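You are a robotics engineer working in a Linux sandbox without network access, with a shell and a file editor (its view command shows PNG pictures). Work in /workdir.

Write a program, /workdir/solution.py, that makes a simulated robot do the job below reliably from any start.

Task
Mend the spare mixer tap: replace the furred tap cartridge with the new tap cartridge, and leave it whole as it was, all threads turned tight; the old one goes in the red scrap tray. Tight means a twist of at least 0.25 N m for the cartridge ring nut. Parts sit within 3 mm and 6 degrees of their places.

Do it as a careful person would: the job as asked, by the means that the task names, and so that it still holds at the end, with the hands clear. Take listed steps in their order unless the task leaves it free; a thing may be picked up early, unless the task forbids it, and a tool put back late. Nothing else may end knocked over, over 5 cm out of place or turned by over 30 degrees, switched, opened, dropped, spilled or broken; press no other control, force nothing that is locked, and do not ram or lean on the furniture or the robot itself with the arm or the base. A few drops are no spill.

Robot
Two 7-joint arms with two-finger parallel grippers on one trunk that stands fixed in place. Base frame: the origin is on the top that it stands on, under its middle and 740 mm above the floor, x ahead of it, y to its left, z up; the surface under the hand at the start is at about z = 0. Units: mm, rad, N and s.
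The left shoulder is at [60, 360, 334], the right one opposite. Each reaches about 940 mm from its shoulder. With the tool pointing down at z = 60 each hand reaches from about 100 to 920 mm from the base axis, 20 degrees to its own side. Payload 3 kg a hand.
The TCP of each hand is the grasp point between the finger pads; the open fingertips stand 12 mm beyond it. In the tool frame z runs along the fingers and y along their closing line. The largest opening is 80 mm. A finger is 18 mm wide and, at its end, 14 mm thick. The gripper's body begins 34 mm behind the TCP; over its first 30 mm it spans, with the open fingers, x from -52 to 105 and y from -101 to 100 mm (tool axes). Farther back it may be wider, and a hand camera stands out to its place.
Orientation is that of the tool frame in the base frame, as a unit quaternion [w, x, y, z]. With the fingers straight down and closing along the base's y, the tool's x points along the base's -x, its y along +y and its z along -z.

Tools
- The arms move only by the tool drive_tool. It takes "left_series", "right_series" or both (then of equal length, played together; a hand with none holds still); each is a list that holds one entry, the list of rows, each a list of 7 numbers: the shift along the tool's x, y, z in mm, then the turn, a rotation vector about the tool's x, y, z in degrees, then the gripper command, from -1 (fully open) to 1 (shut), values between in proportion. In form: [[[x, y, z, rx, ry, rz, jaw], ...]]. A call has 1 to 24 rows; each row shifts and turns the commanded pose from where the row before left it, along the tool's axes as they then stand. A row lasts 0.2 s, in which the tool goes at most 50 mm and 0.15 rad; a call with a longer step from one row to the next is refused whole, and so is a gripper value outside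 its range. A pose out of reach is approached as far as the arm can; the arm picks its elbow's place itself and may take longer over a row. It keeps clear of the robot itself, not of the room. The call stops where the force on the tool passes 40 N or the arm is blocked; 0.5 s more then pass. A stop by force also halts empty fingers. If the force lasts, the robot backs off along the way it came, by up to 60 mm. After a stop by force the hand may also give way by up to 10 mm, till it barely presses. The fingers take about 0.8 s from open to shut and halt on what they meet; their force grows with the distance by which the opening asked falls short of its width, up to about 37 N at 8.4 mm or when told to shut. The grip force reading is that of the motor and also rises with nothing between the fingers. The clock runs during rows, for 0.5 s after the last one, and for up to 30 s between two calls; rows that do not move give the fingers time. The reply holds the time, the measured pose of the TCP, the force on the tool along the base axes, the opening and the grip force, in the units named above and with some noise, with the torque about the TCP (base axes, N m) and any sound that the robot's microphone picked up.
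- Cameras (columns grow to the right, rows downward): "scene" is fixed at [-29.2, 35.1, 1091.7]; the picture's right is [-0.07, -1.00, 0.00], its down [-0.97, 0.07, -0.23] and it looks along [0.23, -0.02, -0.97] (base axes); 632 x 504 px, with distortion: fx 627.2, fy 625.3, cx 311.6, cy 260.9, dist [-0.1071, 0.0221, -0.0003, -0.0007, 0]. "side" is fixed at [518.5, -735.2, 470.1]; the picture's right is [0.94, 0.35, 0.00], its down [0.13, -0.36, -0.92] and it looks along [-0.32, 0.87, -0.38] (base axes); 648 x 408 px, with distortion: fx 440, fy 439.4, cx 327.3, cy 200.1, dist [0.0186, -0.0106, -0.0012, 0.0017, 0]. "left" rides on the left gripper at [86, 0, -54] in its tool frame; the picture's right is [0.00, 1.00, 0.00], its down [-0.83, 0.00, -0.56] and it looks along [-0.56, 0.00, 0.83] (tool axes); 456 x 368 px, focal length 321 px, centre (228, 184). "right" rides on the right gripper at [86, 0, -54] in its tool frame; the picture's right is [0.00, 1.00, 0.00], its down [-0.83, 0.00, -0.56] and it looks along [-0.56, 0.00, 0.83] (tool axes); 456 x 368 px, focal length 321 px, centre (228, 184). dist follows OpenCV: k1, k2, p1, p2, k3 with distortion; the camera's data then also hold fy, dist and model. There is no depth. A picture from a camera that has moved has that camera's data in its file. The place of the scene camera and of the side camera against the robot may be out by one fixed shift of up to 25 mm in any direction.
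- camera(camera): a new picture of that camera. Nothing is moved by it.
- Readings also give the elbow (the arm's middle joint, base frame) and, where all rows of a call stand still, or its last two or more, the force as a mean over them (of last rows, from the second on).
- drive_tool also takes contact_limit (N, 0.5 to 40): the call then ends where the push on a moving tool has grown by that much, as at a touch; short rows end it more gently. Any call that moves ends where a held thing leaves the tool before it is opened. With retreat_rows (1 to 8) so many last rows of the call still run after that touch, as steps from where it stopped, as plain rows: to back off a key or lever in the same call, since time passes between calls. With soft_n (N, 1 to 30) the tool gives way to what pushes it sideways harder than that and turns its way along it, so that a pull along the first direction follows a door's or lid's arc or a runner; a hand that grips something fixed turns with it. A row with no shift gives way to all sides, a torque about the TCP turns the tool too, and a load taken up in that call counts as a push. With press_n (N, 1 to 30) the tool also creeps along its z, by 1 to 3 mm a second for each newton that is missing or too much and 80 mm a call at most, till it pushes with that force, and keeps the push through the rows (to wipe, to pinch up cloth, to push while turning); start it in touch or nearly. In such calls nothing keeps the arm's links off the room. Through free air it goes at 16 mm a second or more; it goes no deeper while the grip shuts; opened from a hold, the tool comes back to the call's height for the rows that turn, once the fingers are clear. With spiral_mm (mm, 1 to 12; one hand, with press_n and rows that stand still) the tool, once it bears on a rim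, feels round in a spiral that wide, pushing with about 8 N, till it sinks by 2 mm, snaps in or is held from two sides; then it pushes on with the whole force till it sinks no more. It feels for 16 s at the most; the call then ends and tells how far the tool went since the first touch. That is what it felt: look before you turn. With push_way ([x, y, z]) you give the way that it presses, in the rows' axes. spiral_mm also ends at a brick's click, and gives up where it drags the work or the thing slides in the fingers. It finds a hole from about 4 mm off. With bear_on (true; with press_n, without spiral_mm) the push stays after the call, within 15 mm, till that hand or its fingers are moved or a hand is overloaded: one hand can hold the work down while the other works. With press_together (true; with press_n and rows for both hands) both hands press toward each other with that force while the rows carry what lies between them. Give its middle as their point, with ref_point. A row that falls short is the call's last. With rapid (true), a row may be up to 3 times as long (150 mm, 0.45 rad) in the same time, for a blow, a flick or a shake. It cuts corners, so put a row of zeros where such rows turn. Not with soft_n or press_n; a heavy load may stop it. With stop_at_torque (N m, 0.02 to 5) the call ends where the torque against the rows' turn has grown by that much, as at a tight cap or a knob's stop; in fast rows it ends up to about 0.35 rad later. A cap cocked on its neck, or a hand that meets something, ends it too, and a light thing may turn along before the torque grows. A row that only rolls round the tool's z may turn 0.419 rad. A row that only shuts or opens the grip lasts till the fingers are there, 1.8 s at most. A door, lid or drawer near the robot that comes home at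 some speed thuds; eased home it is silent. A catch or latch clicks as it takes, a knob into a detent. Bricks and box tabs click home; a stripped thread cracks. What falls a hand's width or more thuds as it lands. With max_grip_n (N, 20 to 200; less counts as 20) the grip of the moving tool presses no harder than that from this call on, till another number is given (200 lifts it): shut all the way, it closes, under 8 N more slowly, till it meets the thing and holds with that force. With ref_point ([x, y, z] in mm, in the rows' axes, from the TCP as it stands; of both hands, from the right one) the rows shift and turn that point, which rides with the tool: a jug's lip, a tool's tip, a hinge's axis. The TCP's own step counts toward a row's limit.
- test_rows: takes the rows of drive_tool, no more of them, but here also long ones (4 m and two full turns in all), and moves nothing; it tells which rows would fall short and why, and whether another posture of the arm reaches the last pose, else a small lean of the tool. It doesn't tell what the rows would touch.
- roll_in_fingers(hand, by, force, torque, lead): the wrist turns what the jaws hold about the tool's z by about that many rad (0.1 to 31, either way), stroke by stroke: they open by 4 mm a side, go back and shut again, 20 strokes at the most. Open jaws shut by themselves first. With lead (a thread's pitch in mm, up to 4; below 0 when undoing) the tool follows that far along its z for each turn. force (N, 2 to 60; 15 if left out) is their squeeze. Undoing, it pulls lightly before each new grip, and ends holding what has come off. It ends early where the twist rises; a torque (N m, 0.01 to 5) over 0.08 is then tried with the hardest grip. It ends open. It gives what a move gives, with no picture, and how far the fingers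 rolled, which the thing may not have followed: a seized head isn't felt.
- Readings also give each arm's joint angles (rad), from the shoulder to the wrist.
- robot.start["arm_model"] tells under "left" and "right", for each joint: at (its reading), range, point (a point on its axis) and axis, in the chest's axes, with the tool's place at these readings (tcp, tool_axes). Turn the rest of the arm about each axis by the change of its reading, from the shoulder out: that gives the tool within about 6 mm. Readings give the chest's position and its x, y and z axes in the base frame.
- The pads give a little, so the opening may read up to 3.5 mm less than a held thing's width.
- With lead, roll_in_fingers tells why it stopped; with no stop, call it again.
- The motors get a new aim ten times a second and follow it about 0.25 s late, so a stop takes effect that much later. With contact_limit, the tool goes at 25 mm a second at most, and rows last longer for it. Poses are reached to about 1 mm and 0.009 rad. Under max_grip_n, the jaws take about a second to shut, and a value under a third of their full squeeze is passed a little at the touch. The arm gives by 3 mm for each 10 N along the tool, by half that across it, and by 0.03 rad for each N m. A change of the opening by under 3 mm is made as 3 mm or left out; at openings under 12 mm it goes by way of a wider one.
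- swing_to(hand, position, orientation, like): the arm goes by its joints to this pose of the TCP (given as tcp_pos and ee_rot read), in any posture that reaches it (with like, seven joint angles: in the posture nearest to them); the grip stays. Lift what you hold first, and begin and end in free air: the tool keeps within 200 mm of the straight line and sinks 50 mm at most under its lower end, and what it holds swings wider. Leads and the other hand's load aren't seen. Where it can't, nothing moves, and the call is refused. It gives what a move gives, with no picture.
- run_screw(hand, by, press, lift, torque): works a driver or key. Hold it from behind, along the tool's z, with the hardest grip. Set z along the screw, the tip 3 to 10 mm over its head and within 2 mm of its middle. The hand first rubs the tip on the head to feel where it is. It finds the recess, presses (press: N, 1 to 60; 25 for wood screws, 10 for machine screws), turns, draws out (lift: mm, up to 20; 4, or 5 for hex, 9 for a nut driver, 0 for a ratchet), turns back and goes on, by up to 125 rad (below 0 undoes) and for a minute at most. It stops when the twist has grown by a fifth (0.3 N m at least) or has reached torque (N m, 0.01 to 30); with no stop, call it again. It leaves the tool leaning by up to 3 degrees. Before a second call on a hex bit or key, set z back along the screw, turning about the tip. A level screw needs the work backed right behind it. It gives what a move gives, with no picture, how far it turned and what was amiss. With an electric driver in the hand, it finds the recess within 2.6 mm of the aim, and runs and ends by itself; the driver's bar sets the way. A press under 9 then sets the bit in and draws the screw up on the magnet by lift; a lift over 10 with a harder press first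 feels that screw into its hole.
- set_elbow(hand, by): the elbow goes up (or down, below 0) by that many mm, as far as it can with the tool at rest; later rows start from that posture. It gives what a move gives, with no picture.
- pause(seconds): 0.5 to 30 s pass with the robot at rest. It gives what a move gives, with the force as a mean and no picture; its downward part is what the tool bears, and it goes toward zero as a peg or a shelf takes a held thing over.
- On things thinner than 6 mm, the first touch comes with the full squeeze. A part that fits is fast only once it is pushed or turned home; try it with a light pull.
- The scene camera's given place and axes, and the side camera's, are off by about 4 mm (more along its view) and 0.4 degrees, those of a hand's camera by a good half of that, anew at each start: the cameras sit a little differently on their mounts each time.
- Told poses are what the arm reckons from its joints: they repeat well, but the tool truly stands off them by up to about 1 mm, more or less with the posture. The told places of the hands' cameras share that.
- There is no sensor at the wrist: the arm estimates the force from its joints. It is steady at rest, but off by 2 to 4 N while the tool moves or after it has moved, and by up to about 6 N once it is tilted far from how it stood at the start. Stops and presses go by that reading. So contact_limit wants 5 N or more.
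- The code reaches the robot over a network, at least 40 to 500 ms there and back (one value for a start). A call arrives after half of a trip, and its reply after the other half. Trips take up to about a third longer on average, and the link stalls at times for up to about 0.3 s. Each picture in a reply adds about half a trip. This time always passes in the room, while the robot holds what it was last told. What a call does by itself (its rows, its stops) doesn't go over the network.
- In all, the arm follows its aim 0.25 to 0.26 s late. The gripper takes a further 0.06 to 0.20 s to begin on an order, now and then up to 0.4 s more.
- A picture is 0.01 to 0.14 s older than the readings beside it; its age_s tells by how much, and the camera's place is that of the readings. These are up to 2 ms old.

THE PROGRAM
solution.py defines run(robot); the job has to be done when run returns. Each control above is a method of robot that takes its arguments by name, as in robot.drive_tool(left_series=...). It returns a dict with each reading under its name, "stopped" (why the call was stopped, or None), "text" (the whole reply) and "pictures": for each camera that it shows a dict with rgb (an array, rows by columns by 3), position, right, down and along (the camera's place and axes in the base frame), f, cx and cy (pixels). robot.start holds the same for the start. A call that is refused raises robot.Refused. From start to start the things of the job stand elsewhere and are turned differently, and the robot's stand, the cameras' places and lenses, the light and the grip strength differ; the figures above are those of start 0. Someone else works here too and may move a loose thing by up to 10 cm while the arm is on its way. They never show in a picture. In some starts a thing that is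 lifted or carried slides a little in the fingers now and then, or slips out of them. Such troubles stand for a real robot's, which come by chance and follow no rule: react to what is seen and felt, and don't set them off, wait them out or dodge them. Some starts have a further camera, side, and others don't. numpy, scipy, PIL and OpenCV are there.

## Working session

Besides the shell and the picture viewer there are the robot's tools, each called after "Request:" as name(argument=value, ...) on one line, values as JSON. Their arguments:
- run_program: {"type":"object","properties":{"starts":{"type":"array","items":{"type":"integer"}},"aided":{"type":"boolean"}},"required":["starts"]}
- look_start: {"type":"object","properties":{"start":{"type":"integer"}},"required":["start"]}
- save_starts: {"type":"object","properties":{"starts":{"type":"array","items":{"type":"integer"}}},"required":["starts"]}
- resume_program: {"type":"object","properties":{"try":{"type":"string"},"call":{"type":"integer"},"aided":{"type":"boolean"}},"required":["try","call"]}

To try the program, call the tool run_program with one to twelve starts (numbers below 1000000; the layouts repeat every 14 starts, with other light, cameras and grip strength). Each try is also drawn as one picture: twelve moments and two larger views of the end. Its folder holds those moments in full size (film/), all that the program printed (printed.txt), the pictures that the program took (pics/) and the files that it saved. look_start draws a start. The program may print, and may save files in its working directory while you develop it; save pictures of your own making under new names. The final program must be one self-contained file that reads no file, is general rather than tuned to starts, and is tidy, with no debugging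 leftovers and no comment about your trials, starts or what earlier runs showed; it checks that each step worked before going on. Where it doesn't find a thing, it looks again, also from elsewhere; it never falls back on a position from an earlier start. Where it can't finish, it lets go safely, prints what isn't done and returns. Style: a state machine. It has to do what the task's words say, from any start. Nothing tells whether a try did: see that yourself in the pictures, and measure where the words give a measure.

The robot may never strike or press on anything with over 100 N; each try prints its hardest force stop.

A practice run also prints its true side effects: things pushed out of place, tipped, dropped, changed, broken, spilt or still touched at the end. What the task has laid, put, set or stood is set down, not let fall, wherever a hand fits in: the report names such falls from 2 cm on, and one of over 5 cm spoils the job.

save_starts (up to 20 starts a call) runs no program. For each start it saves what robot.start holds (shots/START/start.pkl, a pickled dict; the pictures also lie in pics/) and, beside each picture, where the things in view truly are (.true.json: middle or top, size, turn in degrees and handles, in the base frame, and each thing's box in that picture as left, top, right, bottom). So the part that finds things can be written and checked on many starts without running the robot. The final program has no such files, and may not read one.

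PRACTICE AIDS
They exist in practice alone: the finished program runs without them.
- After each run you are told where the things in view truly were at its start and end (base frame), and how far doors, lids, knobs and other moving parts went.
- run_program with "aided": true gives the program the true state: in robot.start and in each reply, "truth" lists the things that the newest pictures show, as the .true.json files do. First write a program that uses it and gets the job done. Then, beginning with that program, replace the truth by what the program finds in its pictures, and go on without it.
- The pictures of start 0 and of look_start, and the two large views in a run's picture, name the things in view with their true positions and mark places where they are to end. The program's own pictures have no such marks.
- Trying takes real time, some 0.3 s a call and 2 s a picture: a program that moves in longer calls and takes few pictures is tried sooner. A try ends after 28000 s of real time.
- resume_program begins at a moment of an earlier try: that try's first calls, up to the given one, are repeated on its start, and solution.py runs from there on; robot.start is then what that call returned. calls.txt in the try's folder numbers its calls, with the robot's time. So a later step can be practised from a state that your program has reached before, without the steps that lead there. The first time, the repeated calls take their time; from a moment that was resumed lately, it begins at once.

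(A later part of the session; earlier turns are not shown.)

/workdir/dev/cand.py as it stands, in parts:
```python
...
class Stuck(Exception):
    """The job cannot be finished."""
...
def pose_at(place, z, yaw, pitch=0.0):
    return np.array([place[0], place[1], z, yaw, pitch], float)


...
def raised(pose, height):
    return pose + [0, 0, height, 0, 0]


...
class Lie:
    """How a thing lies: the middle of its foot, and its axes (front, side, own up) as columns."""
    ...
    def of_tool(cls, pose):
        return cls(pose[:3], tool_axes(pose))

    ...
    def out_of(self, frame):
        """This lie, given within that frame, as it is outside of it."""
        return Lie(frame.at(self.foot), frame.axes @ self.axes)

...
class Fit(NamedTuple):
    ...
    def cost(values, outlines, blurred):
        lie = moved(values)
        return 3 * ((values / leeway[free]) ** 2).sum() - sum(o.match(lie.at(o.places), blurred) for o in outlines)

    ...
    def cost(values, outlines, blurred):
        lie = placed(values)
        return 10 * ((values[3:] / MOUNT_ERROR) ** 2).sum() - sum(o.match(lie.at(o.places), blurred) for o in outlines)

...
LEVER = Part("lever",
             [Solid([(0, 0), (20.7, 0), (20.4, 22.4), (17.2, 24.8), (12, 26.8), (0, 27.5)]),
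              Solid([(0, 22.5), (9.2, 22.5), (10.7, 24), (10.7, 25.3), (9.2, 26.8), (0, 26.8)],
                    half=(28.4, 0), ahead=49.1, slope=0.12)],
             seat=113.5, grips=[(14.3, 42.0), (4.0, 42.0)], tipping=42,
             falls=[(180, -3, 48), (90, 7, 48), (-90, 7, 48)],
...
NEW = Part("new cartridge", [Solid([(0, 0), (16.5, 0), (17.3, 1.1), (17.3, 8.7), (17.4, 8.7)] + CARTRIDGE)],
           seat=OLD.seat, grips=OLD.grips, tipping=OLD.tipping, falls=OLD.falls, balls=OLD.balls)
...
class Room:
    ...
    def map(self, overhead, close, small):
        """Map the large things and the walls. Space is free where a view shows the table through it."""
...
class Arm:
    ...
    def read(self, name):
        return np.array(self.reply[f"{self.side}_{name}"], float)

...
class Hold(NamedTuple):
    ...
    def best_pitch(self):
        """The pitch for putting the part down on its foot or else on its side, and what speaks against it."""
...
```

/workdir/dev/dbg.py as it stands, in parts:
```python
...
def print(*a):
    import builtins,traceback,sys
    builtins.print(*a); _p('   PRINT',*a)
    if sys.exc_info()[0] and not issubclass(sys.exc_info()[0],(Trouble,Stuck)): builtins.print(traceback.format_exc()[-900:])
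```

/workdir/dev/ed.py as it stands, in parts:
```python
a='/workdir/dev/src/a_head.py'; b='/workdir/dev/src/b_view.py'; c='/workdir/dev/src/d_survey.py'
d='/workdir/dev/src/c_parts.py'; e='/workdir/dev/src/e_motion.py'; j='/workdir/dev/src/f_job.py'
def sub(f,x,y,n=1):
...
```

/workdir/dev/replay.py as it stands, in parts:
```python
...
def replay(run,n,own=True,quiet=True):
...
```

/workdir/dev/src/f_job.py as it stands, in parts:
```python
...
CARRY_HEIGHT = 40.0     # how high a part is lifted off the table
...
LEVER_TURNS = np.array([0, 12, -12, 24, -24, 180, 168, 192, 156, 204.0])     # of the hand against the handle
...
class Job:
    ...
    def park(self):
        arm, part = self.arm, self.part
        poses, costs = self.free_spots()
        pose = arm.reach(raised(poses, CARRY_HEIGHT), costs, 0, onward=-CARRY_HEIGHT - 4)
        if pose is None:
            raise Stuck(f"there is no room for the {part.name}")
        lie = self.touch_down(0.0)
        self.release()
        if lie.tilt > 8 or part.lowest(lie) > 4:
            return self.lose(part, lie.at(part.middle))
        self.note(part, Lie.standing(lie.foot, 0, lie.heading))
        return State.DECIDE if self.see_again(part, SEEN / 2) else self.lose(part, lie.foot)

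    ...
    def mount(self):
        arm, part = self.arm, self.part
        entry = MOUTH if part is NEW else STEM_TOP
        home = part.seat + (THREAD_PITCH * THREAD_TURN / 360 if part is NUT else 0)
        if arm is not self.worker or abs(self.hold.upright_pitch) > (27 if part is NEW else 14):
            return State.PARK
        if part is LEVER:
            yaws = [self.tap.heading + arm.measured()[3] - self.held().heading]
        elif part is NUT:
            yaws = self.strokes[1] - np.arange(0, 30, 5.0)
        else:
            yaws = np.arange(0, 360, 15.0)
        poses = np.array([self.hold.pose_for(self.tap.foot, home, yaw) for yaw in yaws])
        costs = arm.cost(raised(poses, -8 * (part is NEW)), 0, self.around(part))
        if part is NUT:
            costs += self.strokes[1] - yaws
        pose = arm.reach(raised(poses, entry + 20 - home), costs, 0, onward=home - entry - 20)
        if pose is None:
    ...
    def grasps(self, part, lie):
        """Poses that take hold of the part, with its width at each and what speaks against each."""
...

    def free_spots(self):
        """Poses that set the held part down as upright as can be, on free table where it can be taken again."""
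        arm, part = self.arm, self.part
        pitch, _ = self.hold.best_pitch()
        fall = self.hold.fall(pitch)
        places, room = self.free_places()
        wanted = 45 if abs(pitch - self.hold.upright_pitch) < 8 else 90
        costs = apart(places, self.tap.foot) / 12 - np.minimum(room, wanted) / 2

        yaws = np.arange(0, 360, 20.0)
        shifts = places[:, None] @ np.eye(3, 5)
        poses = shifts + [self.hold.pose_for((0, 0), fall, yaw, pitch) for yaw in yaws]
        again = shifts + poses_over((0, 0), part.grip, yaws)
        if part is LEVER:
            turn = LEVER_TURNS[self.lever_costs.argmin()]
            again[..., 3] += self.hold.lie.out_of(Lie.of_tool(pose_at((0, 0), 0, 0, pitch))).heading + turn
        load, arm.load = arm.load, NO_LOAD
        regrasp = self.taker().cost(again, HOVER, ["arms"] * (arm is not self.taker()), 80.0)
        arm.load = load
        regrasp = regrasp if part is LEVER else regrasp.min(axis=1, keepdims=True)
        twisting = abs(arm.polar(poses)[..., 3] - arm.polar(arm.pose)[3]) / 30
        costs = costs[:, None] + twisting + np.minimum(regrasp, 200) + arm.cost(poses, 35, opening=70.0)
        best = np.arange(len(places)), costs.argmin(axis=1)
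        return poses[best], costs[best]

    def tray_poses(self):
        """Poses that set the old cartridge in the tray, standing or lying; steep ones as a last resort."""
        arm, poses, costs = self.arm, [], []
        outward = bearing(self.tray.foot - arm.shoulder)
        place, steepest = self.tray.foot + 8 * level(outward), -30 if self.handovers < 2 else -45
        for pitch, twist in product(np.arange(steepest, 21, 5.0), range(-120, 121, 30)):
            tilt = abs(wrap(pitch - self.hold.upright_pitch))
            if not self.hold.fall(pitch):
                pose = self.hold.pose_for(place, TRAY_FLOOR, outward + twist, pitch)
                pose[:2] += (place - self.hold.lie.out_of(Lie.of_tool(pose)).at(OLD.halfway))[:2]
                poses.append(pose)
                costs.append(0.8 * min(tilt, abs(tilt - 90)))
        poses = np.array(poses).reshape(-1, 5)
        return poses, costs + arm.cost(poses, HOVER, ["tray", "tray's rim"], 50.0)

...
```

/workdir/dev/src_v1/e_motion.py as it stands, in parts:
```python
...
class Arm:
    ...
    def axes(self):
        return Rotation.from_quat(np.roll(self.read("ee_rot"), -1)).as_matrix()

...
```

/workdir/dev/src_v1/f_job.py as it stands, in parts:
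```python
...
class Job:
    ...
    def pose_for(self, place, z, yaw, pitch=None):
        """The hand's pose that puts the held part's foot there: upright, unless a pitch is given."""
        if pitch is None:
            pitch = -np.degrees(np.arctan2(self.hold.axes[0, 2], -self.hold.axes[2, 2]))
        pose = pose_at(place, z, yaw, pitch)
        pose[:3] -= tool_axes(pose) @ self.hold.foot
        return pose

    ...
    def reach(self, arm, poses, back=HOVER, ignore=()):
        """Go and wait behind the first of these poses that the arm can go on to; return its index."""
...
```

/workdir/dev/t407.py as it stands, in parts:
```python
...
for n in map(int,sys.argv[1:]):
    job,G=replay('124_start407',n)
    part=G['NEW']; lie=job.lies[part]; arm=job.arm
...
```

```bash
cd /workdir && rm -rf dev/src_v108 && cp -r dev/src dev/src_v108 && python3 - <<'E'
p='dev/src/f_job.py'; s=open(p).read()
old='''        poses, costs = self.free_spots()
        pose = arm.reach(raised(poses, CARRY_HEIGHT), costs, 0, onward=-CARRY_HEIGHT - 4)
        if pose is None:
            raise Stuck(f"there is no room for the {part.name}")
'''
new='''        for pitch in (self.hold.best_pitch()[0], arm.pose[4]):      # stood up, or else the way it is held
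            poses, costs = self.free_spots(pitch)
            if arm.reach(raised(poses, CARRY_HEIGHT), costs, 0, onward=-CARRY_HEIGHT - 4) is not None:
                break
        else:
            raise Stuck(f"there is no room for the {part.name}")
'''
assert old in s; s=s.replace(old,new)
old='''    def free_spots(self):
        """Poses that set the held part down as upright as can be, on free table where it can be taken again."""
        arm, part = self.arm, self.part
        pitch, _ = self.hold.best_pitch()
        fall = self.hold.fall(pitch)
'''
new='''    def free_spots(self, pitch):
        """Poses at this pitch that set the held part down on free table, so that it can well be taken again."""
        arm, part, fall = self.arm, self.part, self.hold.fall(pitch)
'''
assert old in s; s=s.replace(old,new)
old='''        if part is LEVER:
            turn = LEVER_TURNS[self.lever_costs.argmin()]
            again[..., 3] += self.hold.lie.out_of(Lie.of_tool(pose_at((0, 0), 0, 0, pitch))).heading + turn
'''
new='''        lie = self.hold.lie.out_of(Lie.of_tool(self.hold.pose_for((0, 0), 0, 0, pitch)))
        righting = self.grasps(part, lie) if part is NEW and lie.tilt > 60 else None
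        if part is LEVER:
            again[..., 3] += lie.heading + LEVER_TURNS[self.lever_costs.argmin()]
        elif righting:
            again[..., 2:] = righting[0][righting[2].argmin(), 2:] + np.outer(yaws, (0, 1, 0))
'''
assert old in s; s=s.replace(old,new)
old='''        regrasp = regrasp if part is LEVER else regrasp.min(axis=1, keepdims=True)
'''
new='''        regrasp = regrasp if part is LEVER or righting else regrasp.min(axis=1, keepdims=True)
'''
assert old in s; s=s.replace(old,new)
open(p,'w').write(s)
E
dev/build.sh; cat dev/exp_lay.py; echo ------; cat dev/exp_rim.py | head -50
cat > dev/t407b.py <<'E'
import sys,types; sys.path.insert(0,'dev')
from replay import *
np.set_printoptions(precision=1,suppress=True,linewidth=200)
src=open('dev/src/f_job.py').read()
import re,textwrap
body=textwrap.dedent(src[src.index('    def free_spots'):src.index('    def tray_poses')])
for n in map(int,sys.argv[1:]):
    job,G=replay('124_start407',n)
    exec(body,G); arm=job.arm
    for pitch in (job.hold.best_pitch()[0],arm.pose[4]):
        poses,costs=G['free_spots'](job,pitch)
        print('---',n,'pitch',pitch,'up',job.hold.upright_pitch,'finite',np.isfinite(costs).sum())
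        for i in np.argsort(costs)[:5]:
            lie=job.hold.lie.out_of(G['Lie'].of_tool(poses[i]))
            g,w,c=job.grasps(job.part,lie); load,arm.load=arm.load,G['NO_LOAD']; t=c+arm.cost(g,88,[job.part.name,'tray'],69.); arm.load=load
            print(poses[i],'%.0f'%costs[i],'axis %.0f'%G['bearing'](lie.axes[:,2]),'next grasp',g[t.argmin()],'%.0f'%c[t.argmin()])
E
python3 dev/t407b.py 273 313 355 | grep -v "Looking\|slipped"
```

```text
2031 solution.py

# lay the lever down on its side or on its top again and again, and let the program stand it up
_mt=Job.mount; _n=[0]; _rng=np.random.default_rng(5)
def _mount(J):
    if J.part is LEVER and abs(J.hold.upright_pitch)<14 and _n[0]<10:
        _n[0]+=1; arm=J.arm
        places,room=J.free_places(); places=places[np.argsort(-room)[:40]]
        P=np.array([J.hold.pose_for(p,_rng.uniform(60,110),y,_rng.uniform(-60,-35)) for p in places[_rng.permutation(len(places))[:6]] for y in range(0,360,30)])
        pose=arm.reach(P,arm.cost(P,0)+_rng.uniform(0,30,len(P)),0); _p('   DROPPED',J.part.name,pose)
        if pose is not None:
            arm.call('drive_tool',**arm.series(np.array([arm.pose]*6),[arm.grip+4]*3+[0]*3)); raise Trouble('dropped')
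    return _mt(J)
Job.mount=_mount; Job.TROUBLES=40; Job.STEPS=400
------

# ---- dev only: topple the old cartridge, then leave it against the outside of the tray; end once it is in the tray
_scrap=Job.scrap; _done=[0,0]
def _let_go(arm,why):
    arm.call('drive_tool',**arm.series(np.array([arm.pose]*6),[arm.grip+4]*3+[0]*3)); raise Trouble(why)
def _lie(J):
    arm=J.arm; rng=np.random.default_rng(int(J.robot.start['pictures']['scene']['rgb'].sum())+sum(_done))
    if _done[0]<3 and not _done[1] and abs(J.hold.upright_pitch)<30:
        _done[0]+=1
        places,room=J.free_places(); places=places[np.argsort(-room)[:60]]
        P=np.array([J.hold.pose_for(p,rng.uniform(15,30),y,rng.uniform(-50,-38)) for p in places[rng.permutation(len(places))[:8]] for y in range(0,360,30)])
        pose=arm.reach(P,arm.cost(P,0)+rng.uniform(0,30,len(P)),0); _p('   DROPPED',pose)
        if pose is not None: _let_go(arm,'toppled on purpose')
    elif _done[1]<2 and abs(J.hold.upright_pitch)>60:
        _done[1]+=1; P=[]
        for turn,(out,along) in zip((0,90,180,270),(TRAY,TRAY[::-1])*2):
            h=J.tray.heading+turn
            for _ in range(6):
                p=J.tray.foot+(out+rng.uniform(19,23))*level(h)+rng.uniform(-1.2,1.2)*along*level(h+90)
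                P+=[J.hold.pose_for(p,27,h+s+rng.uniform(-8,8),0) for s in (90,-90)]
        P=np.array(P); ok=arm.cost(P,0,['tray',"tray's rim"],50.)
        pose=arm.reach(raised(P,20),ok+rng.uniform(0,30,len(P)),0,onward=-20); _p('   DROPPED at rim',pose)
        if pose is not None:
            arm.move(raised(arm.pose,-20),step=8,rest=1); _let_go(arm,'left at the rim on purpose')
    r=_scrap(J)
    return State.DONE if J.scrapped else r
Job.scrap=_lie
_decide=Job.decide
Job.decide=lambda J: State.DONE if J.scrapped else _decide(J)
--- 273 pitch 23.91304347826087 up 111.93113191638446 finite 58
[574.4 387.3  18.3 320.   23.9] 188 axis -40 next grasp [549.5 408.7  17.8 -40.   22. ] 204
[541.  355.7  18.3 300.   23.9] 192 axis -60 next grasp [541.4 355.9  19.  -60.   30. ] 217
[562.4 351.3  18.3 320.   23.9] 192 axis -40 next grasp [537.5 372.7  17.8 -40.   12. ] 206
[553.8 691.9  18.3  60.   23.9] 196 axis 60 next grasp [537.  663.7  17.8 240.  -25. ] 164
[598.9 660.   18.3  40.   23.9] 196 axis 40 next grasp [573.5 639.3  17.8 220.  -25. ] 164
--- 273 pitch 22.000000000000007 up 111.93113191638446 finite 52
[562.4 351.3  16.7 320.   22. ] 190 axis -40 next grasp [537.5 372.7  17.3 -40.   12. ] 206
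[574.4 387.3  16.7 320.   22. ] 190 axis -40 next grasp [549.5 408.7  17.3 -40.   12. ] 206
[553.8 691.9  16.7  60.   22. ] 195 axis 60 next grasp [537.  663.7  17.3 240.  -25. ] 169
[541.  355.7  16.7 300.   22. ] 195 axis -60 next grasp [541.4 355.9  17.4 -60.   30. ] 217
[529.  355.7  16.7 300.   22. ] 195 axis -60 next grasp [529.4 355.9  17.4 -60.   22. ] 218
--- 313 pitch 9.78260869565218 up 96.95854800564797 finite 65
[537.2 408.1  17.5 320.    9.8] 188 axis -40 next grasp [537.5 408.7  18.1 -39.8  12. ] 204
[513.6 651.5  17.5  60.    9.8] 193 axis 60 next grasp [529.3 680.1  19.7 240.2 -25. ] 88
[538.1 638.9  17.5  40.    9.8] 195 axis 40 next grasp [562.6 660.4  19.7 220.2 -25. ] 88
[525.6 651.5  17.5  60.    9.8] 195 axis 60 next grasp [525.  651.7  18.1 240.2 -12. ] 125
[550.1 650.9  17.5  40.    9.8] 198 axis 40 next grasp [549.5 651.3  18.1 220.2 -25. ] 163
--- 313 pitch 12.0 up 96.95854800564797 finite 65
[537.2 408.1  18.2 320.   12. ] 188 axis -40 next grasp [537.5 408.7  18.8 -39.8  12. ] 204
[549.2 384.1  18.2 320.   12. ] 192 axis -40 next grasp [549.5 384.7  18.8 -39.8  22. ] 205
[513.7 651.5  18.2  60.   12. ] 194 axis 60 next grasp [528.  677.9  21.5 240.2 -25. ] 101
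[538.1 638.9  18.2  40.   12. ] 195 axis 40 next grasp [562.5 660.4  21.7 220.2 -25. ] 84
[525.7 651.5  18.2  60.   12. ] 196 axis 60 next grasp [525.  651.7  18.8 240.2 -12. ] 118
--- 355 pitch -91.0 up -115.87951780145484 finite 1
[ 138.9 -111.2   58.2  220.   -91. ] 281 axis 40 next grasp [ 138.4 -109.3   52.5   39.8  -12. ] 15
[739.3  51.8  58.2   0.  -91. ] inf axis 180 next grasp [738.4  50.   52.5 179.8 -12. ] 15
[739.3 111.8  58.2   0.  -91. ] inf axis 180 next grasp [738.4 110.   52.5 179.8 -12. ] 15
[739.3 339.8  58.2   0.  -91. ] inf axis 180 next grasp [738.4 338.   52.5 179.8 -12. ] 15
[739.3 399.8  58.2   0.  -91. ] inf axis 180 next grasp [738.4 398.   52.5 179.8 -12. ] 15
--- 355 pitch -25.00000000000001 up -115.87951780145484 finite 48
[531.3 674.9  20.1 280.  -25. ] 204 axis 100 next grasp [530.  672.3  17.  279.9 -25. ] 96
[483.3 722.9  20.1 280.  -25. ] 207 axis 100 next grasp [487.7 688.   17.5  99.9  22. ] 206
[568.2 638.3  20.1 260.  -25. ] 210 axis 80 next grasp [566.1 636.3  17.  259.9 -25. ] 96
[520.1 669.3  20.1 240.  -25. ] 211 axis 60 next grasp [517.4 668.1  17.  239.9 -25. ] 96
[519.3 686.9  20.1 280.  -25. ] 212 axis 100 next grasp [518.  684.3  17.  279.9 -25. ] 96
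```

```bash
cd /workdir; ls; ls dev; ls dev/src; wc -l dev/src/*; diff -r dev/src_v108 dev/src
```

```text
__pycache__
dev
pics
runs
shots
solution.py
start0
aft.py
blind.py
build.sh
c.sh
calls.py
cand.py
dbg.py
dims.pkl
dims2.pkl
drop.py
drop2.py
ed.py
exp_handle.py
exp_lay.py
exp_lie.py
exp_nut.py
exp_rim.py
exp_roll.py
exp_roll2.py
final_061.py
final_073.py
final_083.py
final_100.py
final_108.py
hand.py
k1.py
kin.py
lat.py
lat2.py
lg.py
lib0.py
lib1.py
log.py
m1.png
m2.png
m3.png
m357.png
m358.png
m365.png
m_tray.png
mk_mounts.py
mkstate.py
mont.py
mounts.pkl
mounts3.pkl
p.py
pr.sh
probe.py
pv.py
rb.py
rel.py
replay.py
rolls.py
s.sh
sh.py
snap.py
spoil.py
spoil2.py
src
src_v1
src_v100
src_v108
src_v2
src_v3
src_v4
src_v5
src_v6
src_v7
src_v8
src_v9
state.py
state301.py
stub.py
t0.py
t1.py
t10.py
t11.py
t12.py
t13.py
t14.py
t15.py
t16.py
t17.py
t18.py
t19.py
t2.py
t20.py
t21.py
t22.py
t23.py
t24.py
t25.py
t26.py
t27.py
t28.py
t29.py
t3.py
t30.py
t31.py
t32.py
t33.py
t34.py
t35.py
t357.py
t36.py
t37.py
t4.py
t40.py
t407.py
t407b.py
t41.py
t42.py
t43.py
t44.py
t5.py
t6.py
t7.py
t8.py
t9.py
t_tray.py
t_tray2.py
tray_set.pkl
tray_set.py
x1.py
x2.py
x3.py
x4.py
a_head.py
b_view.py
c_parts.py
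d_survey.py
e_motion.py
f_job.py
   105 dev/src/a_head.py
   120 dev/src/b_view.py
   274 dev/src/c_parts.py
    95 dev/src/d_survey.py
   494 dev/src/e_motion.py
   943 dev/src/f_job.py
  2031 total
diff -r dev/src_v108/f_job.py dev/src/f_job.py
226,228c226,230
<         poses, costs = self.free_spots()
<         pose = arm.reach(raised(poses, CARRY_HEIGHT), costs, 0, onward=-CARRY_HEIGHT - 4)
<         if pose is None:
---
>         for pitch in (self.hold.best_pitch()[0], arm.pose[4]):      # stood up, or else the way it is held
>             poses, costs = self.free_spots(pitch)
>             if arm.reach(raised(poses, CARRY_HEIGHT), costs, 0, onward=-CARRY_HEIGHT - 4) is not None:
>                 break
>         else:
753,757c755,757
<     def free_spots(self):
<         """Poses that set the held part down as upright as can be, on free table where it can be taken again."""
<         arm, part = self.arm, self.part
<         pitch, _ = self.hold.best_pitch()
<         fall = self.hold.fall(pitch)
---
>     def free_spots(self, pitch):
>         """Poses at this pitch that set the held part down on free table, so that it can well be taken again."""
>         arm, part, fall = self.arm, self.part, self.hold.fall(pitch)
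765a766,767
>         lie = self.hold.lie.out_of(Lie.of_tool(self.hold.pose_for((0, 0), 0, 0, pitch)))
>         righting = self.grasps(part, lie) if part is NEW and lie.tilt > 60 else None
767,768c769,771
<             turn = LEVER_TURNS[self.lever_costs.argmin()]
<             again[..., 3] += self.hold.lie.out_of(Lie.of_tool(pose_at((0, 0), 0, 0, pitch))).heading + turn
---
>             again[..., 3] += lie.heading + LEVER_TURNS[self.lever_costs.argmin()]
>         elif righting:
>             again[..., 2:] = righting[0][righting[2].argmin(), 2:] + np.outer(yaws, (0, 1, 0))
772c775
<         regrasp = regrasp if part is LEVER else regrasp.min(axis=1, keepdims=True)
---
>         regrasp = regrasp if part is LEVER or righting else regrasp.min(axis=1, keepdims=True)
```

```bash
cd /workdir; cat dev/src/a_head.py; sed -n 1,480p dev/src/f_job.py
```

```text
"""Mend the spare mixer tap: change its cartridge and put the old one in the scrap tray.

The job is a state machine (class Job, at the end). Lengths are in mm and angles in degrees. A
hand's pose is the array [x, y, z, yaw, pitch]: yaw is the way its camera faces, and pitch swings
the fingertips from straight down toward that way, so the closing line always stays level.
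"""
import re
from contextlib import suppress
from copy import copy
from enum import Enum, auto
from functools import cache, cached_property
from itertools import count, product
from typing import NamedTuple

import cv2
import numpy as np
from scipy import ndimage, optimize
from scipy.spatial.transform import Rotation

UP = np.array([0.0, 0.0, 1.0])


class Trouble(Exception):
    """A step did not work out; the state machine may try it again."""


class OutOfReach(Trouble):
    """The arm has halted at its own limits, without touching anything."""


class Stuck(Exception):
    """The job cannot be finished."""


# ---------------------------------------------------------------------------------- geometry

def wrap(angle):
    return (angle + 180.0) % 360.0 - 180.0


def unit(vector):
    return vector / np.linalg.norm(vector, axis=-1, keepdims=True)


def level(angle):
    """The level unit vector that points at this angle from the base's x axis."""
    angle = np.radians(angle)
    return np.stack([np.cos(angle), np.sin(angle), 0.0 * angle], axis=-1)


def bearing(vector):
    return np.degrees(np.arctan2(vector[..., 1], vector[..., 0]))


def point(place, z):
    return np.array([place[0], place[1], z], float)


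def pose_at(place, z, yaw, pitch=0.0):
    return np.array([place[0], place[1], z, yaw, pitch], float)


def poses_over(place, z, yaws):
    return np.array([pose_at(place, z, yaw) for yaw in yaws])


def tool_axes(pose):
    """The tool's x, y and z axes, as columns, for one pose or an array of them."""
    ahead, pitch = level(pose[..., 3]), np.radians(pose[..., 4:5])
    x = -np.cos(pitch) * ahead - np.sin(pitch) * UP
    z = np.sin(pitch) * ahead - np.cos(pitch) * UP
    return np.stack([x, np.cross(z, x), z], axis=-1)


def pose_of(place, axes):
    """The pose of a tool with these axes, leaving out any slant of its closing line."""
    yaw = bearing(axes[:, 1]) - 90
    return np.r_[place, yaw, np.degrees(np.arctan2(axes[:, 2] @ level(yaw), -axes[2, 2]))]


def apart(a, b):
    """The level distance between places."""
    return np.linalg.norm(a[..., :2] - b[..., :2], axis=-1)


def raised(pose, height):
    return pose + [0, 0, height, 0, 0]


def backed_off(pose, distance):
    """The pose moved back along its own fingers."""
    return pose - distance * tool_axes(pose)[..., 2] @ np.eye(3, 5)


def pivot(start, end):
    """The place round which a level turn takes the one pose into the other."""
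    chord, turn = (end - start)[:3], np.radians(end[3] - start[3])
    return (start + end)[:3] / 2 + np.cross(UP, chord) / 2 / np.tan(turn / 2)


def distance_to_segment(points, a, b):
    along = np.clip((points - a) @ (b - a) / max((b - a) @ (b - a), 1e-9), 0, 1)
    return np.linalg.norm(points - a - along[..., None] * (b - a), axis=-1)


# --------------------------------------------------------------------------------------- job

HOVER = 65.0            # a grasp is looked at from this far back
HAND_HEIGHT = 105.0     # the least height of an empty hand on its way
CARRY_HEIGHT = 40.0     # how high a part is lifted off the table
SAG = 20.0              # how much lower a part may hang that has slipped
TIGHT_TWIST = 0.5       # N m, twice what the ring nut needs
PITCHES = (0, -12, -25, -35, -50, 12, 22, 30, 36)                         # of the grasps worth trying
LAST_RESORTS = ((62, []), (80, []), (80, ["margin"]), (80, ["margin", "robot"]))    # openings, and what to disregard
LEVER_TURNS = np.array([0, 12, -12, 24, -24, 180, 168, 192, 156, 204.0])     # of the hand against the handle


class State(Enum):
    SURVEY = auto()         # map the table from above
    LOOK_ROUND = auto()     # look for the tap and the tray with the hands' cameras
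    MEASURE_TAP = auto()    # find the tap exactly with the hand's camera
    DECIDE = auto()         # choose the next step from where the parts are
    FETCH = auto()          # take a part up from the table, or pull it off the tap
    SHIFT = auto()          # get any hold on a part that lies too cramped for a proper one
    UNSCREW = auto()        # undo the ring nut and lift it off
    PARK = auto()           # stand the held part on the table
    SCRAP = auto()          # set the old cartridge down in the tray
    MOUNT = auto()          # put the held part on the tap
    TIGHTEN = auto()        # screw the ring nut tight
    SEARCH = auto()         # look for a part that is not where it was
    RECOVER = auto()        # get clear after a step has gone wrong
    RESCUE = auto()         # put a part that is held askew down in the open
    INSPECT = auto()        # look the finished job over and withdraw
    GIVE_UP = auto()        # let go safely and say what is not done
    DONE = auto()


class Job:
    """The state machine. Each state does one step, checks it, and returns the next state."""

    STEPS, TROUBLES = 160, 14       # it gives up after so many of either

    def __init__(self, robot):
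        self.robot, self.room = robot, Room()
        self.arms = [Arm(robot, side, self.room) for side in ("left", "right")]
        self.worker = self.scrapper = None  # the arms that are to work on the tap and to go to the tray
        self.arm = None                     # the arm that is in use
        self.tap = self.tray = None
        self.overheads, self.close_views = [], []
        self.scene_shift = np.zeros(3)      # the error of the scene camera's told place
        self.measured = False
        self.lies = {}                      # the parts that are not in the hand, as last seen
        self.lost = {}                      # the parts to be searched for, with the places where they last were
        self.losses = []                    # each part that was lost, with the place
        self.part = None                    # the part that the present step is about
        self.hold = None                    # how the hand holds it, while it does
        self.screwed = THREAD_TURN          # how far the ring nut is turned on
        self.axis = None                    # where the ring nut's axis is, as seen and then as felt
        self.strokes = None                 # the yaws between which the hand can turn the ring nut
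        self.lever_costs = None             # what speaks against each of the LEVER_TURNS on the tap
        self.scrapped, self.fitted = False, []
        self.handovers = 0                  # how often the old cartridge has been left to the other hand

    def run(self):
        state, troubles = State.SURVEY, 0
        for step in count():
            if state is State.DONE:
                return
            try:
                if state is not State.GIVE_UP and (step > self.STEPS or troubles > self.TROUBLES):
                    raise Stuck("too much has gone wrong")
                state = getattr(self, state.name.lower())()
            except (Trouble, self.robot.Refused) as trouble:
                print(f"{state.name.lower()}: {trouble}")
                state, troubles = State.RECOVER, troubles + 1
            except Exception as reason:
                print(f"Giving up: {reason}.")
                state = State.DONE if state is State.GIVE_UP else State.GIVE_UP

    # The states.

    def survey(self):
        pictures = self.robot.start["pictures"]
        self.overheads = [View(pictures["scene"])]
        self.close_views = [View(pictures[arm.side]) for arm in self.arms]
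        self.spot_layout()
        for arm in self.arms[::-1]:
            self.put_away(arm)
        self.overheads.insert(0, self.overhead())
        self.spot_layout()
        self.arm, rest = self.arms[0], self.arms[0].pose
        for twist in (0, 1.6 * self.arm.twist_middle):
            if self.arm.travel(rest + [0, 0, 0, twist, 0]):
                self.close_views.append(self.arm.look())
        self.spot_layout()
        return State.MEASURE_TAP if self.tap and self.tray else State.LOOK_ROUND

    def look_round(self):
        for x, y in product((230, 480), (230, 0, -230)):
            self.close_views += filter(None, [self.look_at((x, y), 480)])
            self.spot_layout()
            if self.tap and self.tray:
                return State.MEASURE_TAP
        raise Stuck("the tap or the scrap tray is nowhere to be seen")

    def measure_tap(self):
        arm = self.worker = self.scrapper = self.bring_out(self.arms[0])
        self.see_past(arm)
        rough, whole = self.tap.foot, assembly([LEVER, NUT, OLD])
        poses = np.vstack([poses_over(rough, z, np.arange(0, 360, 15.0)) for z in (235, 335)])
        while True:
            pose = arm.reach(poses, arm.cost(poses, 0) + poses[:, 2], 0)
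            if pose is None:
                raise Stuck("the tap cannot be made out from close by")
            views = [arm.look()]
            found = fit(whole, search_tap(views[0], rough).lie, views, (5, 5, 3, 0, 0, 5))
            if found.share > 0.3 and pose[2] < LAYERS[-1]:
                break
            poses = poses[(poses[:, 2] != pose[2]) | (abs(wrap(poses[:, 3] - pose[3])) > 25)]
            self.close_views += views
            self.map_room()
        self.place_tap(found.lie)
        for z, sides in ((225, (0.05, 0.9)), (175, (0.92, 0.5, 0.05))):
            low, high = self.yaw_window(z, 140, 80)
            for side in sides:
                if arm.travel(pose_at(self.tap.foot, z, low + side * (high - low))):
                    arm.raise_elbow()
                    views.append(arm.look())
        tap, arm.mount = calibrate(whole, self.tap, views)
        self.place_tap(tap)

        self.scene_shift = tap.foot - rough
        for view in self.overheads:
            view.origin = view.told_origin + self.scene_shift
        self.overheads.append(self.overhead())
        self.close_views += views
        self.measured, self.axis = True, tap.foot
        self.spot_layout()
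        self.strokes = self.yaw_window(NUT.seat + NUT.grip, 120, NUT.width + 16)
        self.lever_costs = self.rate_lever_turns()
        if NEW not in self.lies:
            self.lost[NEW] = tap.foot
        return State.DECIDE

    def decide(self):
        due = next((part for part in (NEW, NUT, LEVER) if part not in self.fitted), None)
        in_the_way = [part for part in (LEVER, NUT, OLD, NEW) if part not in self.fitted and self.on_tap(part)]
        if self.hold:
            if self.part is OLD:
                return State.SCRAP
            return State.MOUNT if self.part is due and self.scrapped and not in_the_way else State.PARK
        if self.lost:
            self.part = next(iter(self.lost))
            return State.SEARCH
        if due is NUT and in_the_way == [NUT] and self.on_thread():
            return State.TIGHTEN
        self.part = in_the_way[0] if in_the_way else due if self.scrapped else OLD
        if self.part is None:
            return State.INSPECT
        return State.UNSCREW if self.part is NUT and self.on_thread() else State.FETCH

    def fetch(self):
        part, lie = self.part, self.lies[self.part]
        from_tap, grasps = self.on_tap(part), self.grasps(part, lie)
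        if not grasps:
            return State.SHIFT
        poses, widths, costs = grasps
        back = max(HOVER, HAND_HEIGHT - lie.at(part.middle)[2])
        opening = min(widths[costs.argmin()] + (26 if from_tap else 34), 80)
        pose = self.reach_by_either(poses, costs + self.rim_costs(poses, opening), back, self.around(part), opening)
        if pose is None:
            return State.SHIFT
        width, grasp = widths[(poses == pose).all(axis=1)][0], Lie.of_tool(pose).within(lie)

        for distance in (0,) if from_tap else (28, 0):
            if not self.see_again(part, SEEN if distance else SEEN / 2):
                self.arm.retreat(backed_off(pose, back))
                return self.lose(part, lie.at(part.middle))
            tool = grasp.out_of(self.lies[part])
            if apart(tool.foot, pose) > 9 and distance:
                return State.DECIDE
            self.approach(backed_off(pose_of(tool.foot, tool.axes), distance))
        self.close_on(width)
        self.take_up(self.lies[part])
        self.lift()
        return State.DECIDE

    def shift(self):
        part, lie = self.part, self.lies[self.part]
        back = max(HOVER, HAND_HEIGHT - lie.at(part.middle)[2])
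        for opening, ignore in () if self.on_tap(part) else LAST_RESORTS:
            poses = self.rough_grasps(part, lie, opening)
            costs = abs(poses[:, 4]) / 3 + poses[:, 2]
            if "robot" in ignore:
                costs = -2 * self.room.clearance(backed_off(poses, 90)[:, :3], 0.0, self.arm)
            costs += self.rim_costs(poses, opening)
            pose = self.reach_by_either(poses, costs, back, self.around(part) + ignore, opening)
            if pose is not None:
                break
        else:
            print(f"Neither hand can get at what looks like the {part.name}.")
            return self.lose(part, lie.at(part.middle))
        if not self.see_again(part, SEEN / 2) or apart(self.lies[part].at(part.middle), lie.at(part.middle)) > 12:
            return self.lose(part, lie.at(part.middle))
        self.approach(pose)
        self.arm.grip = self.arm.jaws(*np.linspace(opening, 0, 12), 0)
        self.take_up(lie)
        return State.RESCUE if self.arm.grip > 4 else State.RECOVER

    def unscrew(self):
        low, high = self.strokes
        arm = self.grip_nut(low)
        while True:
            self.screwed -= high - low
            self.stroke(high)
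            if self.screwed < 240:
                z = arm.measured()[2]
                arm.move(raised(arm.pose, 4.5), rest=3)
                if arm.measured()[2] > z + 3 and arm.force()[2] > -5:
                    break
            if self.screwed < -THREAD_TURN:
                raise Stuck("the ring nut does not come loose")
            self.grip_nut(low, again=True)
        self.screwed = 0.0
        self.take_up(Lie.standing(self.axis, arm.measured()[2] - NUT.grip))
        self.lift()
        return State.DECIDE

    def park(self):
        arm, part = self.arm, self.part
        for pitch in (self.hold.best_pitch()[0], arm.pose[4]):      # stood up, or else the way it is held
            poses, costs = self.free_spots(pitch)
            if arm.reach(raised(poses, CARRY_HEIGHT), costs, 0, onward=-CARRY_HEIGHT - 4) is not None:
                break
        else:
            raise Stuck(f"there is no room for the {part.name}")
        lie = self.touch_down(0.0)
        self.release()
        if lie.tilt > 8 or part.lowest(lie) > 4:
            return self.lose(part, lie.at(part.middle))
        self.note(part, Lie.standing(lie.foot, 0, lie.heading))
        return State.DECIDE if self.see_again(part, SEEN / 2) else self.lose(part, lie.foot)

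    def scrap(self):
        arm, height = self.arm, TRAY_RIM + 18
        for leeway in (12, 12, 25, 25):
            poses, costs = self.tray_poses()
            if arm.reach(raised(poses, height - TRAY_FLOOR), costs, 0, onward=TRAY_FLOOR - height) is None:
                return self.hand_over()
            seen = spot_tray_again(arm.look(), self.tray)
            if seen and apart(seen[0], self.tray.foot) < leeway:
                break
            self.place_tray(*(seen or self.find_tray()))
        else:
            raise Trouble("the scrap tray is not under the hand")
        try:
            arm.move(arm.pose + np.r_[(seen[0] - self.held().at(OLD.halfway))[:2] / 2, 0, 0, 0])
            lie = self.touch_down(TRAY_FLOOR)
        except OutOfReach:
            self.lift()
            return self.hand_over()
        self.release()
        self.scrapped = self.shows_in_tray(arm.look())
        return State.DECIDE if self.scrapped else self.lose(OLD, lie.foot)

    def mount(self):
        arm, part = self.arm, self.part
        entry = MOUTH if part is NEW else STEM_TOP
        home = part.seat + (THREAD_PITCH * THREAD_TURN / 360 if part is NUT else 0)
        if arm is not self.worker or abs(self.hold.upright_pitch) > (27 if part is NEW else 14):
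            return State.PARK
        if part is LEVER:
            yaws = [self.tap.heading + arm.measured()[3] - self.held().heading]
        elif part is NUT:
            yaws = self.strokes[1] - np.arange(0, 30, 5.0)
        else:
            yaws = np.arange(0, 360, 15.0)
        poses = np.array([self.hold.pose_for(self.tap.foot, home, yaw) for yaw in yaws])
        costs = arm.cost(raised(poses, -8 * (part is NEW)), 0, self.around(part))
        if part is NUT:
            costs += self.strokes[1] - yaws
        pose = arm.reach(raised(poses, entry + 20 - home), costs, 0, onward=home - entry - 20)
        if pose is None:
            return State.PARK

        for ahead, aside in ((0, 0), (0, 0), (1.6, 0), (-1.6, 0), (0, 1.6), (0, -1.6)):
            view = arm.look()
            self.see_held(view)
            aim = self.see_tap(view).foot + ahead * level(pose[3]) + aside * level(pose[3] + 90)
            arm.move(self.hold.pose_for(aim, entry + 5, pose[3]), rest=2)
            arm.settle(0.5)
            arm.lower(self.hold.pose_for(aim, home - 1, pose[3]))
            if part is LEVER and self.held().foot[2] > home + 3.5:
                arm.feel_in()
            if self.held().foot[2] < home + 3.5:
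                break
            arm.move(raised(arm.pose, entry + 20 - self.held().foot[2]), step=8, rest=1)
        else:
            print(f"The {part.name} does not go on; taking it anew.")
            return State.PARK

        arm.press({NEW: 26, NUT: 7, LEVER: 33}[part], 5)
        self.note(part, Lie.standing(self.tap.foot, home, self.tap.heading))
        self.release()
        for _ in range(2):
            if part is LEVER and not arm.latched:
                self.press_lever()
        if not self.check_seat(part, home) or part is LEVER and not arm.latched:
            return self.lose(part, self.tap.foot)
        if part is not NUT:
            self.fitted.append(part)
        return State.DECIDE

    def tighten(self):
        low, high = self.strokes
        arm = self.grip_nut(high)
        while self.screwed < THREAD_TURN - 90:
            turn = min(high - low, THREAD_TURN - 70 - self.screwed)
            self.screwed += turn
            if self.stroke(high - turn, stop_at_torque=0.6):
                self.screwed = THREAD_TURN
            self.grip_nut(high, again=True)
        for _ in range(45):     # in short turns, which keep the hand within the yaws that it has room for
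            tight = arm.roll(by=0.5, force=60, torque=TIGHT_TWIST, lead=THREAD_PITCH)
            if tight:
                break
            self.grip_nut(high, again=True)
        self.screwed = THREAD_TURN
        self.note(NUT, Lie.standing(self.tap.foot, NUT.seat))
        self.release()
        arm.untwist()
        if not tight or not self.check_seat(NUT, NUT.seat):
            raise Trouble("the ring nut is not tight on its seat")
        self.fitted.append(NUT)
        return State.DECIDE

    def search(self):
        part = self.part
        self.room.things["unseen"] = [Block(self.tap.foot, 170, 45)]
        for place in self.places_to_search(self.lost[part]):
            view = self.look_at(place, 265)
            if view is None:
                continue
            self.place_tray(*(spot_tray_again(view, self.tray) or (self.tray.foot, self.tray.heading)))
            for guess in self.guesses(part, view, place):
                lie = self.confirm(part, guess, view)
                if lie:
                    del self.lost[part], self.room.things["unseen"]
                    self.note(part, lie)
                    self.map_room()
                    self.scrapped |= part is OLD and self.settled_in_tray(lie)
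                    return State.DECIDE
        raise Stuck(f"the {part.name} is nowhere to be found within reach")

    def recover(self):
        arm = self.arm
        if not self.measured:
            for arm in self.arms:
                if arm.reply.get("stopped") and arm.barred:
                    self.note_obstacle(arm.barred[-1], 1000)
                    arm.retreat(arm.home)
            return State.SURVEY
        grip, arm.grip = arm.grip, 0.0
        arm.grip = opening = arm.jaws(arm.opening)
        if self.hold and opening < 4:
            self.lose(self.part, self.held().at(self.part.middle))
        if self.hold and opening < grip - 3:
            return State.RESCUE
        if not self.hold:
            arm.jaws(max(opening + 16, 40))
            arm.retreat(backed_off(arm.pose, 30), step=8)
            arm.retreat(raised(arm.pose, np.clip(200 - arm.pose[2], 0, 40)), step=8, rest=1)
        else:
            self.lift()
        return State.DECIDE

    def rescue(self):
        arm, lie = self.arm, self.held()
        self.take_up(Lie(lie.foot - SAG * UP, lie.axes))
        self.get_clear()
        places, room = self.free_places()
        poses = arm.pose + (places - point(lie.at(self.part.middle), self.part.lowest(self.held()) - 15)) @ np.eye(3, 5)
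        costs = apart(poses, arm.pose) / 12 - np.minimum(room, 100) + 25 * self.losses_at(places, 40)
        if arm.reach(poses, costs + arm.cost(poses, 0), 0) is None:
            raise Stuck(f"there is no room for the {self.part.name}")
        self.lower_and_let_go()
        return self.lose(self.part, arm.pose)

    def inspect(self):
        for arm in self.arms:
            self.put_away(arm)
        if not self.worker.latched:
            self.fitted.remove(LEVER)
            return State.DECIDE
        if not self.shows_in_tray(self.overhead()):
            view = self.look_at(self.tray.foot, 265)
            if view and not self.shows_in_tray(view):
                self.scrapped = False
                return self.lose(OLD, self.tray.foot)
            self.put_away(self.arm)
        print("The tap has its new cartridge, and the old one is in the scrap tray.")
        return State.DONE

    def give_up(self):
        undone = [f"the {part.name} is not fitted" for part in (NEW, NUT, LEVER) if part not in self.fitted]
        print("Not done:", "; ".join(["the old cartridge is not in the tray"] * (not self.scrapped) + undone))
        for step in (self.park, self.lower_and_let_go, lambda: self.put_away(self.arm)):
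            with suppress(Trouble, Stuck, self.robot.Refused):
                if self.arm and (self.hold or step != self.park):
                    step()
        return State.DONE

    # What is where.

    def note(self, part, lie):
        self.lies[part] = lie
        self.room.things[part.name] = [Block(centre, centre[2] + 0.7 * radius, radius) for centre, radius in
                                       zip(lie.at(part.balls[:, :3]), part.balls[:, 3])]

    def note_obstacle(self, place, height):
        self.room.things.setdefault("obstacles", []).append(Block(place, height, 30))

    def forget(self, part):
        self.lies.pop(part, None)
        self.room.things.pop(part.name, None)

    def lose(self, part, place):
        print(f"Looking for the {part.name}.")
        self.forget(part)
        self.lost[part], self.hold, self.arm.load = point(place, 0), None, NO_LOAD
        self.losses.append((part, place))
        return State.DECIDE

    def hand_over(self):
        """The arm in use cannot reach into the tray: have the old cartridge parked for the other one."""
        self.scrapper = next(arm for arm in self.arms if arm is not self.arm)
        self.handovers += 1
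        if self.handovers > 4:
            raise Stuck("the scrap tray is out of reach")
        return State.PARK

    def taker(self):
        """The arm that should take the present part up."""
        return self.scrapper if self.part is OLD else self.worker

    def take_up(self, lie):
        """From now on the part, which lies so, rides with the hand."""
        self.forget(self.part)
        self.hold = Hold(self.part, lie.within(self.arm.tool()))
        self.arm.load = np.c_[self.hold.lie.at(self.part.balls[:, :3]), self.part.balls[:, 3]]

    def held(self):
        return self.hold.lie.out_of(self.arm.tool())

    def on_tap(self, part):
        middle = self.lies[part].at(part.middle) if part in self.lies else None
        return middle is not None and apart(middle, self.tap.foot) < 35 and middle[2] > 65

    def on_thread(self):
        return self.on_tap(NUT) and self.lies[NUT].foot[2] < NUT.seat + 7.5

    def settled_in_tray(self, lie):
        """Tell whether the old cartridge is in the tray: clear of the rim, or else not to be laid any better."""
        middle = lie.at(OLD.middle)
        leaning = 10 < lie.tilt < 80
        return self.surface(middle) == TRAY_FLOOR and (not leaning or self.losses_at(middle, 60) > 1)

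    def around(self, part):
        """The things that the hand may come close to when it handles this part."""
        if part in self.lies and not self.on_tap(part):
            return [part.name, "tray"]
        return ["tap", part.name] + [other.name for other in self.lies if self.on_tap(other)]

    def place_tap(self, lie):
        tap = self.tap = Lie.standing(lie.foot, 0, lie.heading)
        self.room.things["tap"] = [Block(tap.foot, MOUTH, 26), Block(tap.foot, 7, 0, tap.heading, PLATE),
                                   Block(tap.foot, 18, 0, tap.heading, PLINTH),
                                   Block(tap.at((55, 0, 0)), 75, 15, tap.heading, (50, 0))]
        for part in (LEVER, NUT, OLD):
            self.note(part, Lie.standing(tap.foot, part.seat, tap.heading))

    def place_tray(self, place, heading):
        self.tray = Lie.standing(place, 0, heading)
        self.room.things["tray"] = [Block(place, TRAY_RIM, 12, heading, np.array(TRAY) - 10)]
        self.room.things["tray's rim"] = [
```

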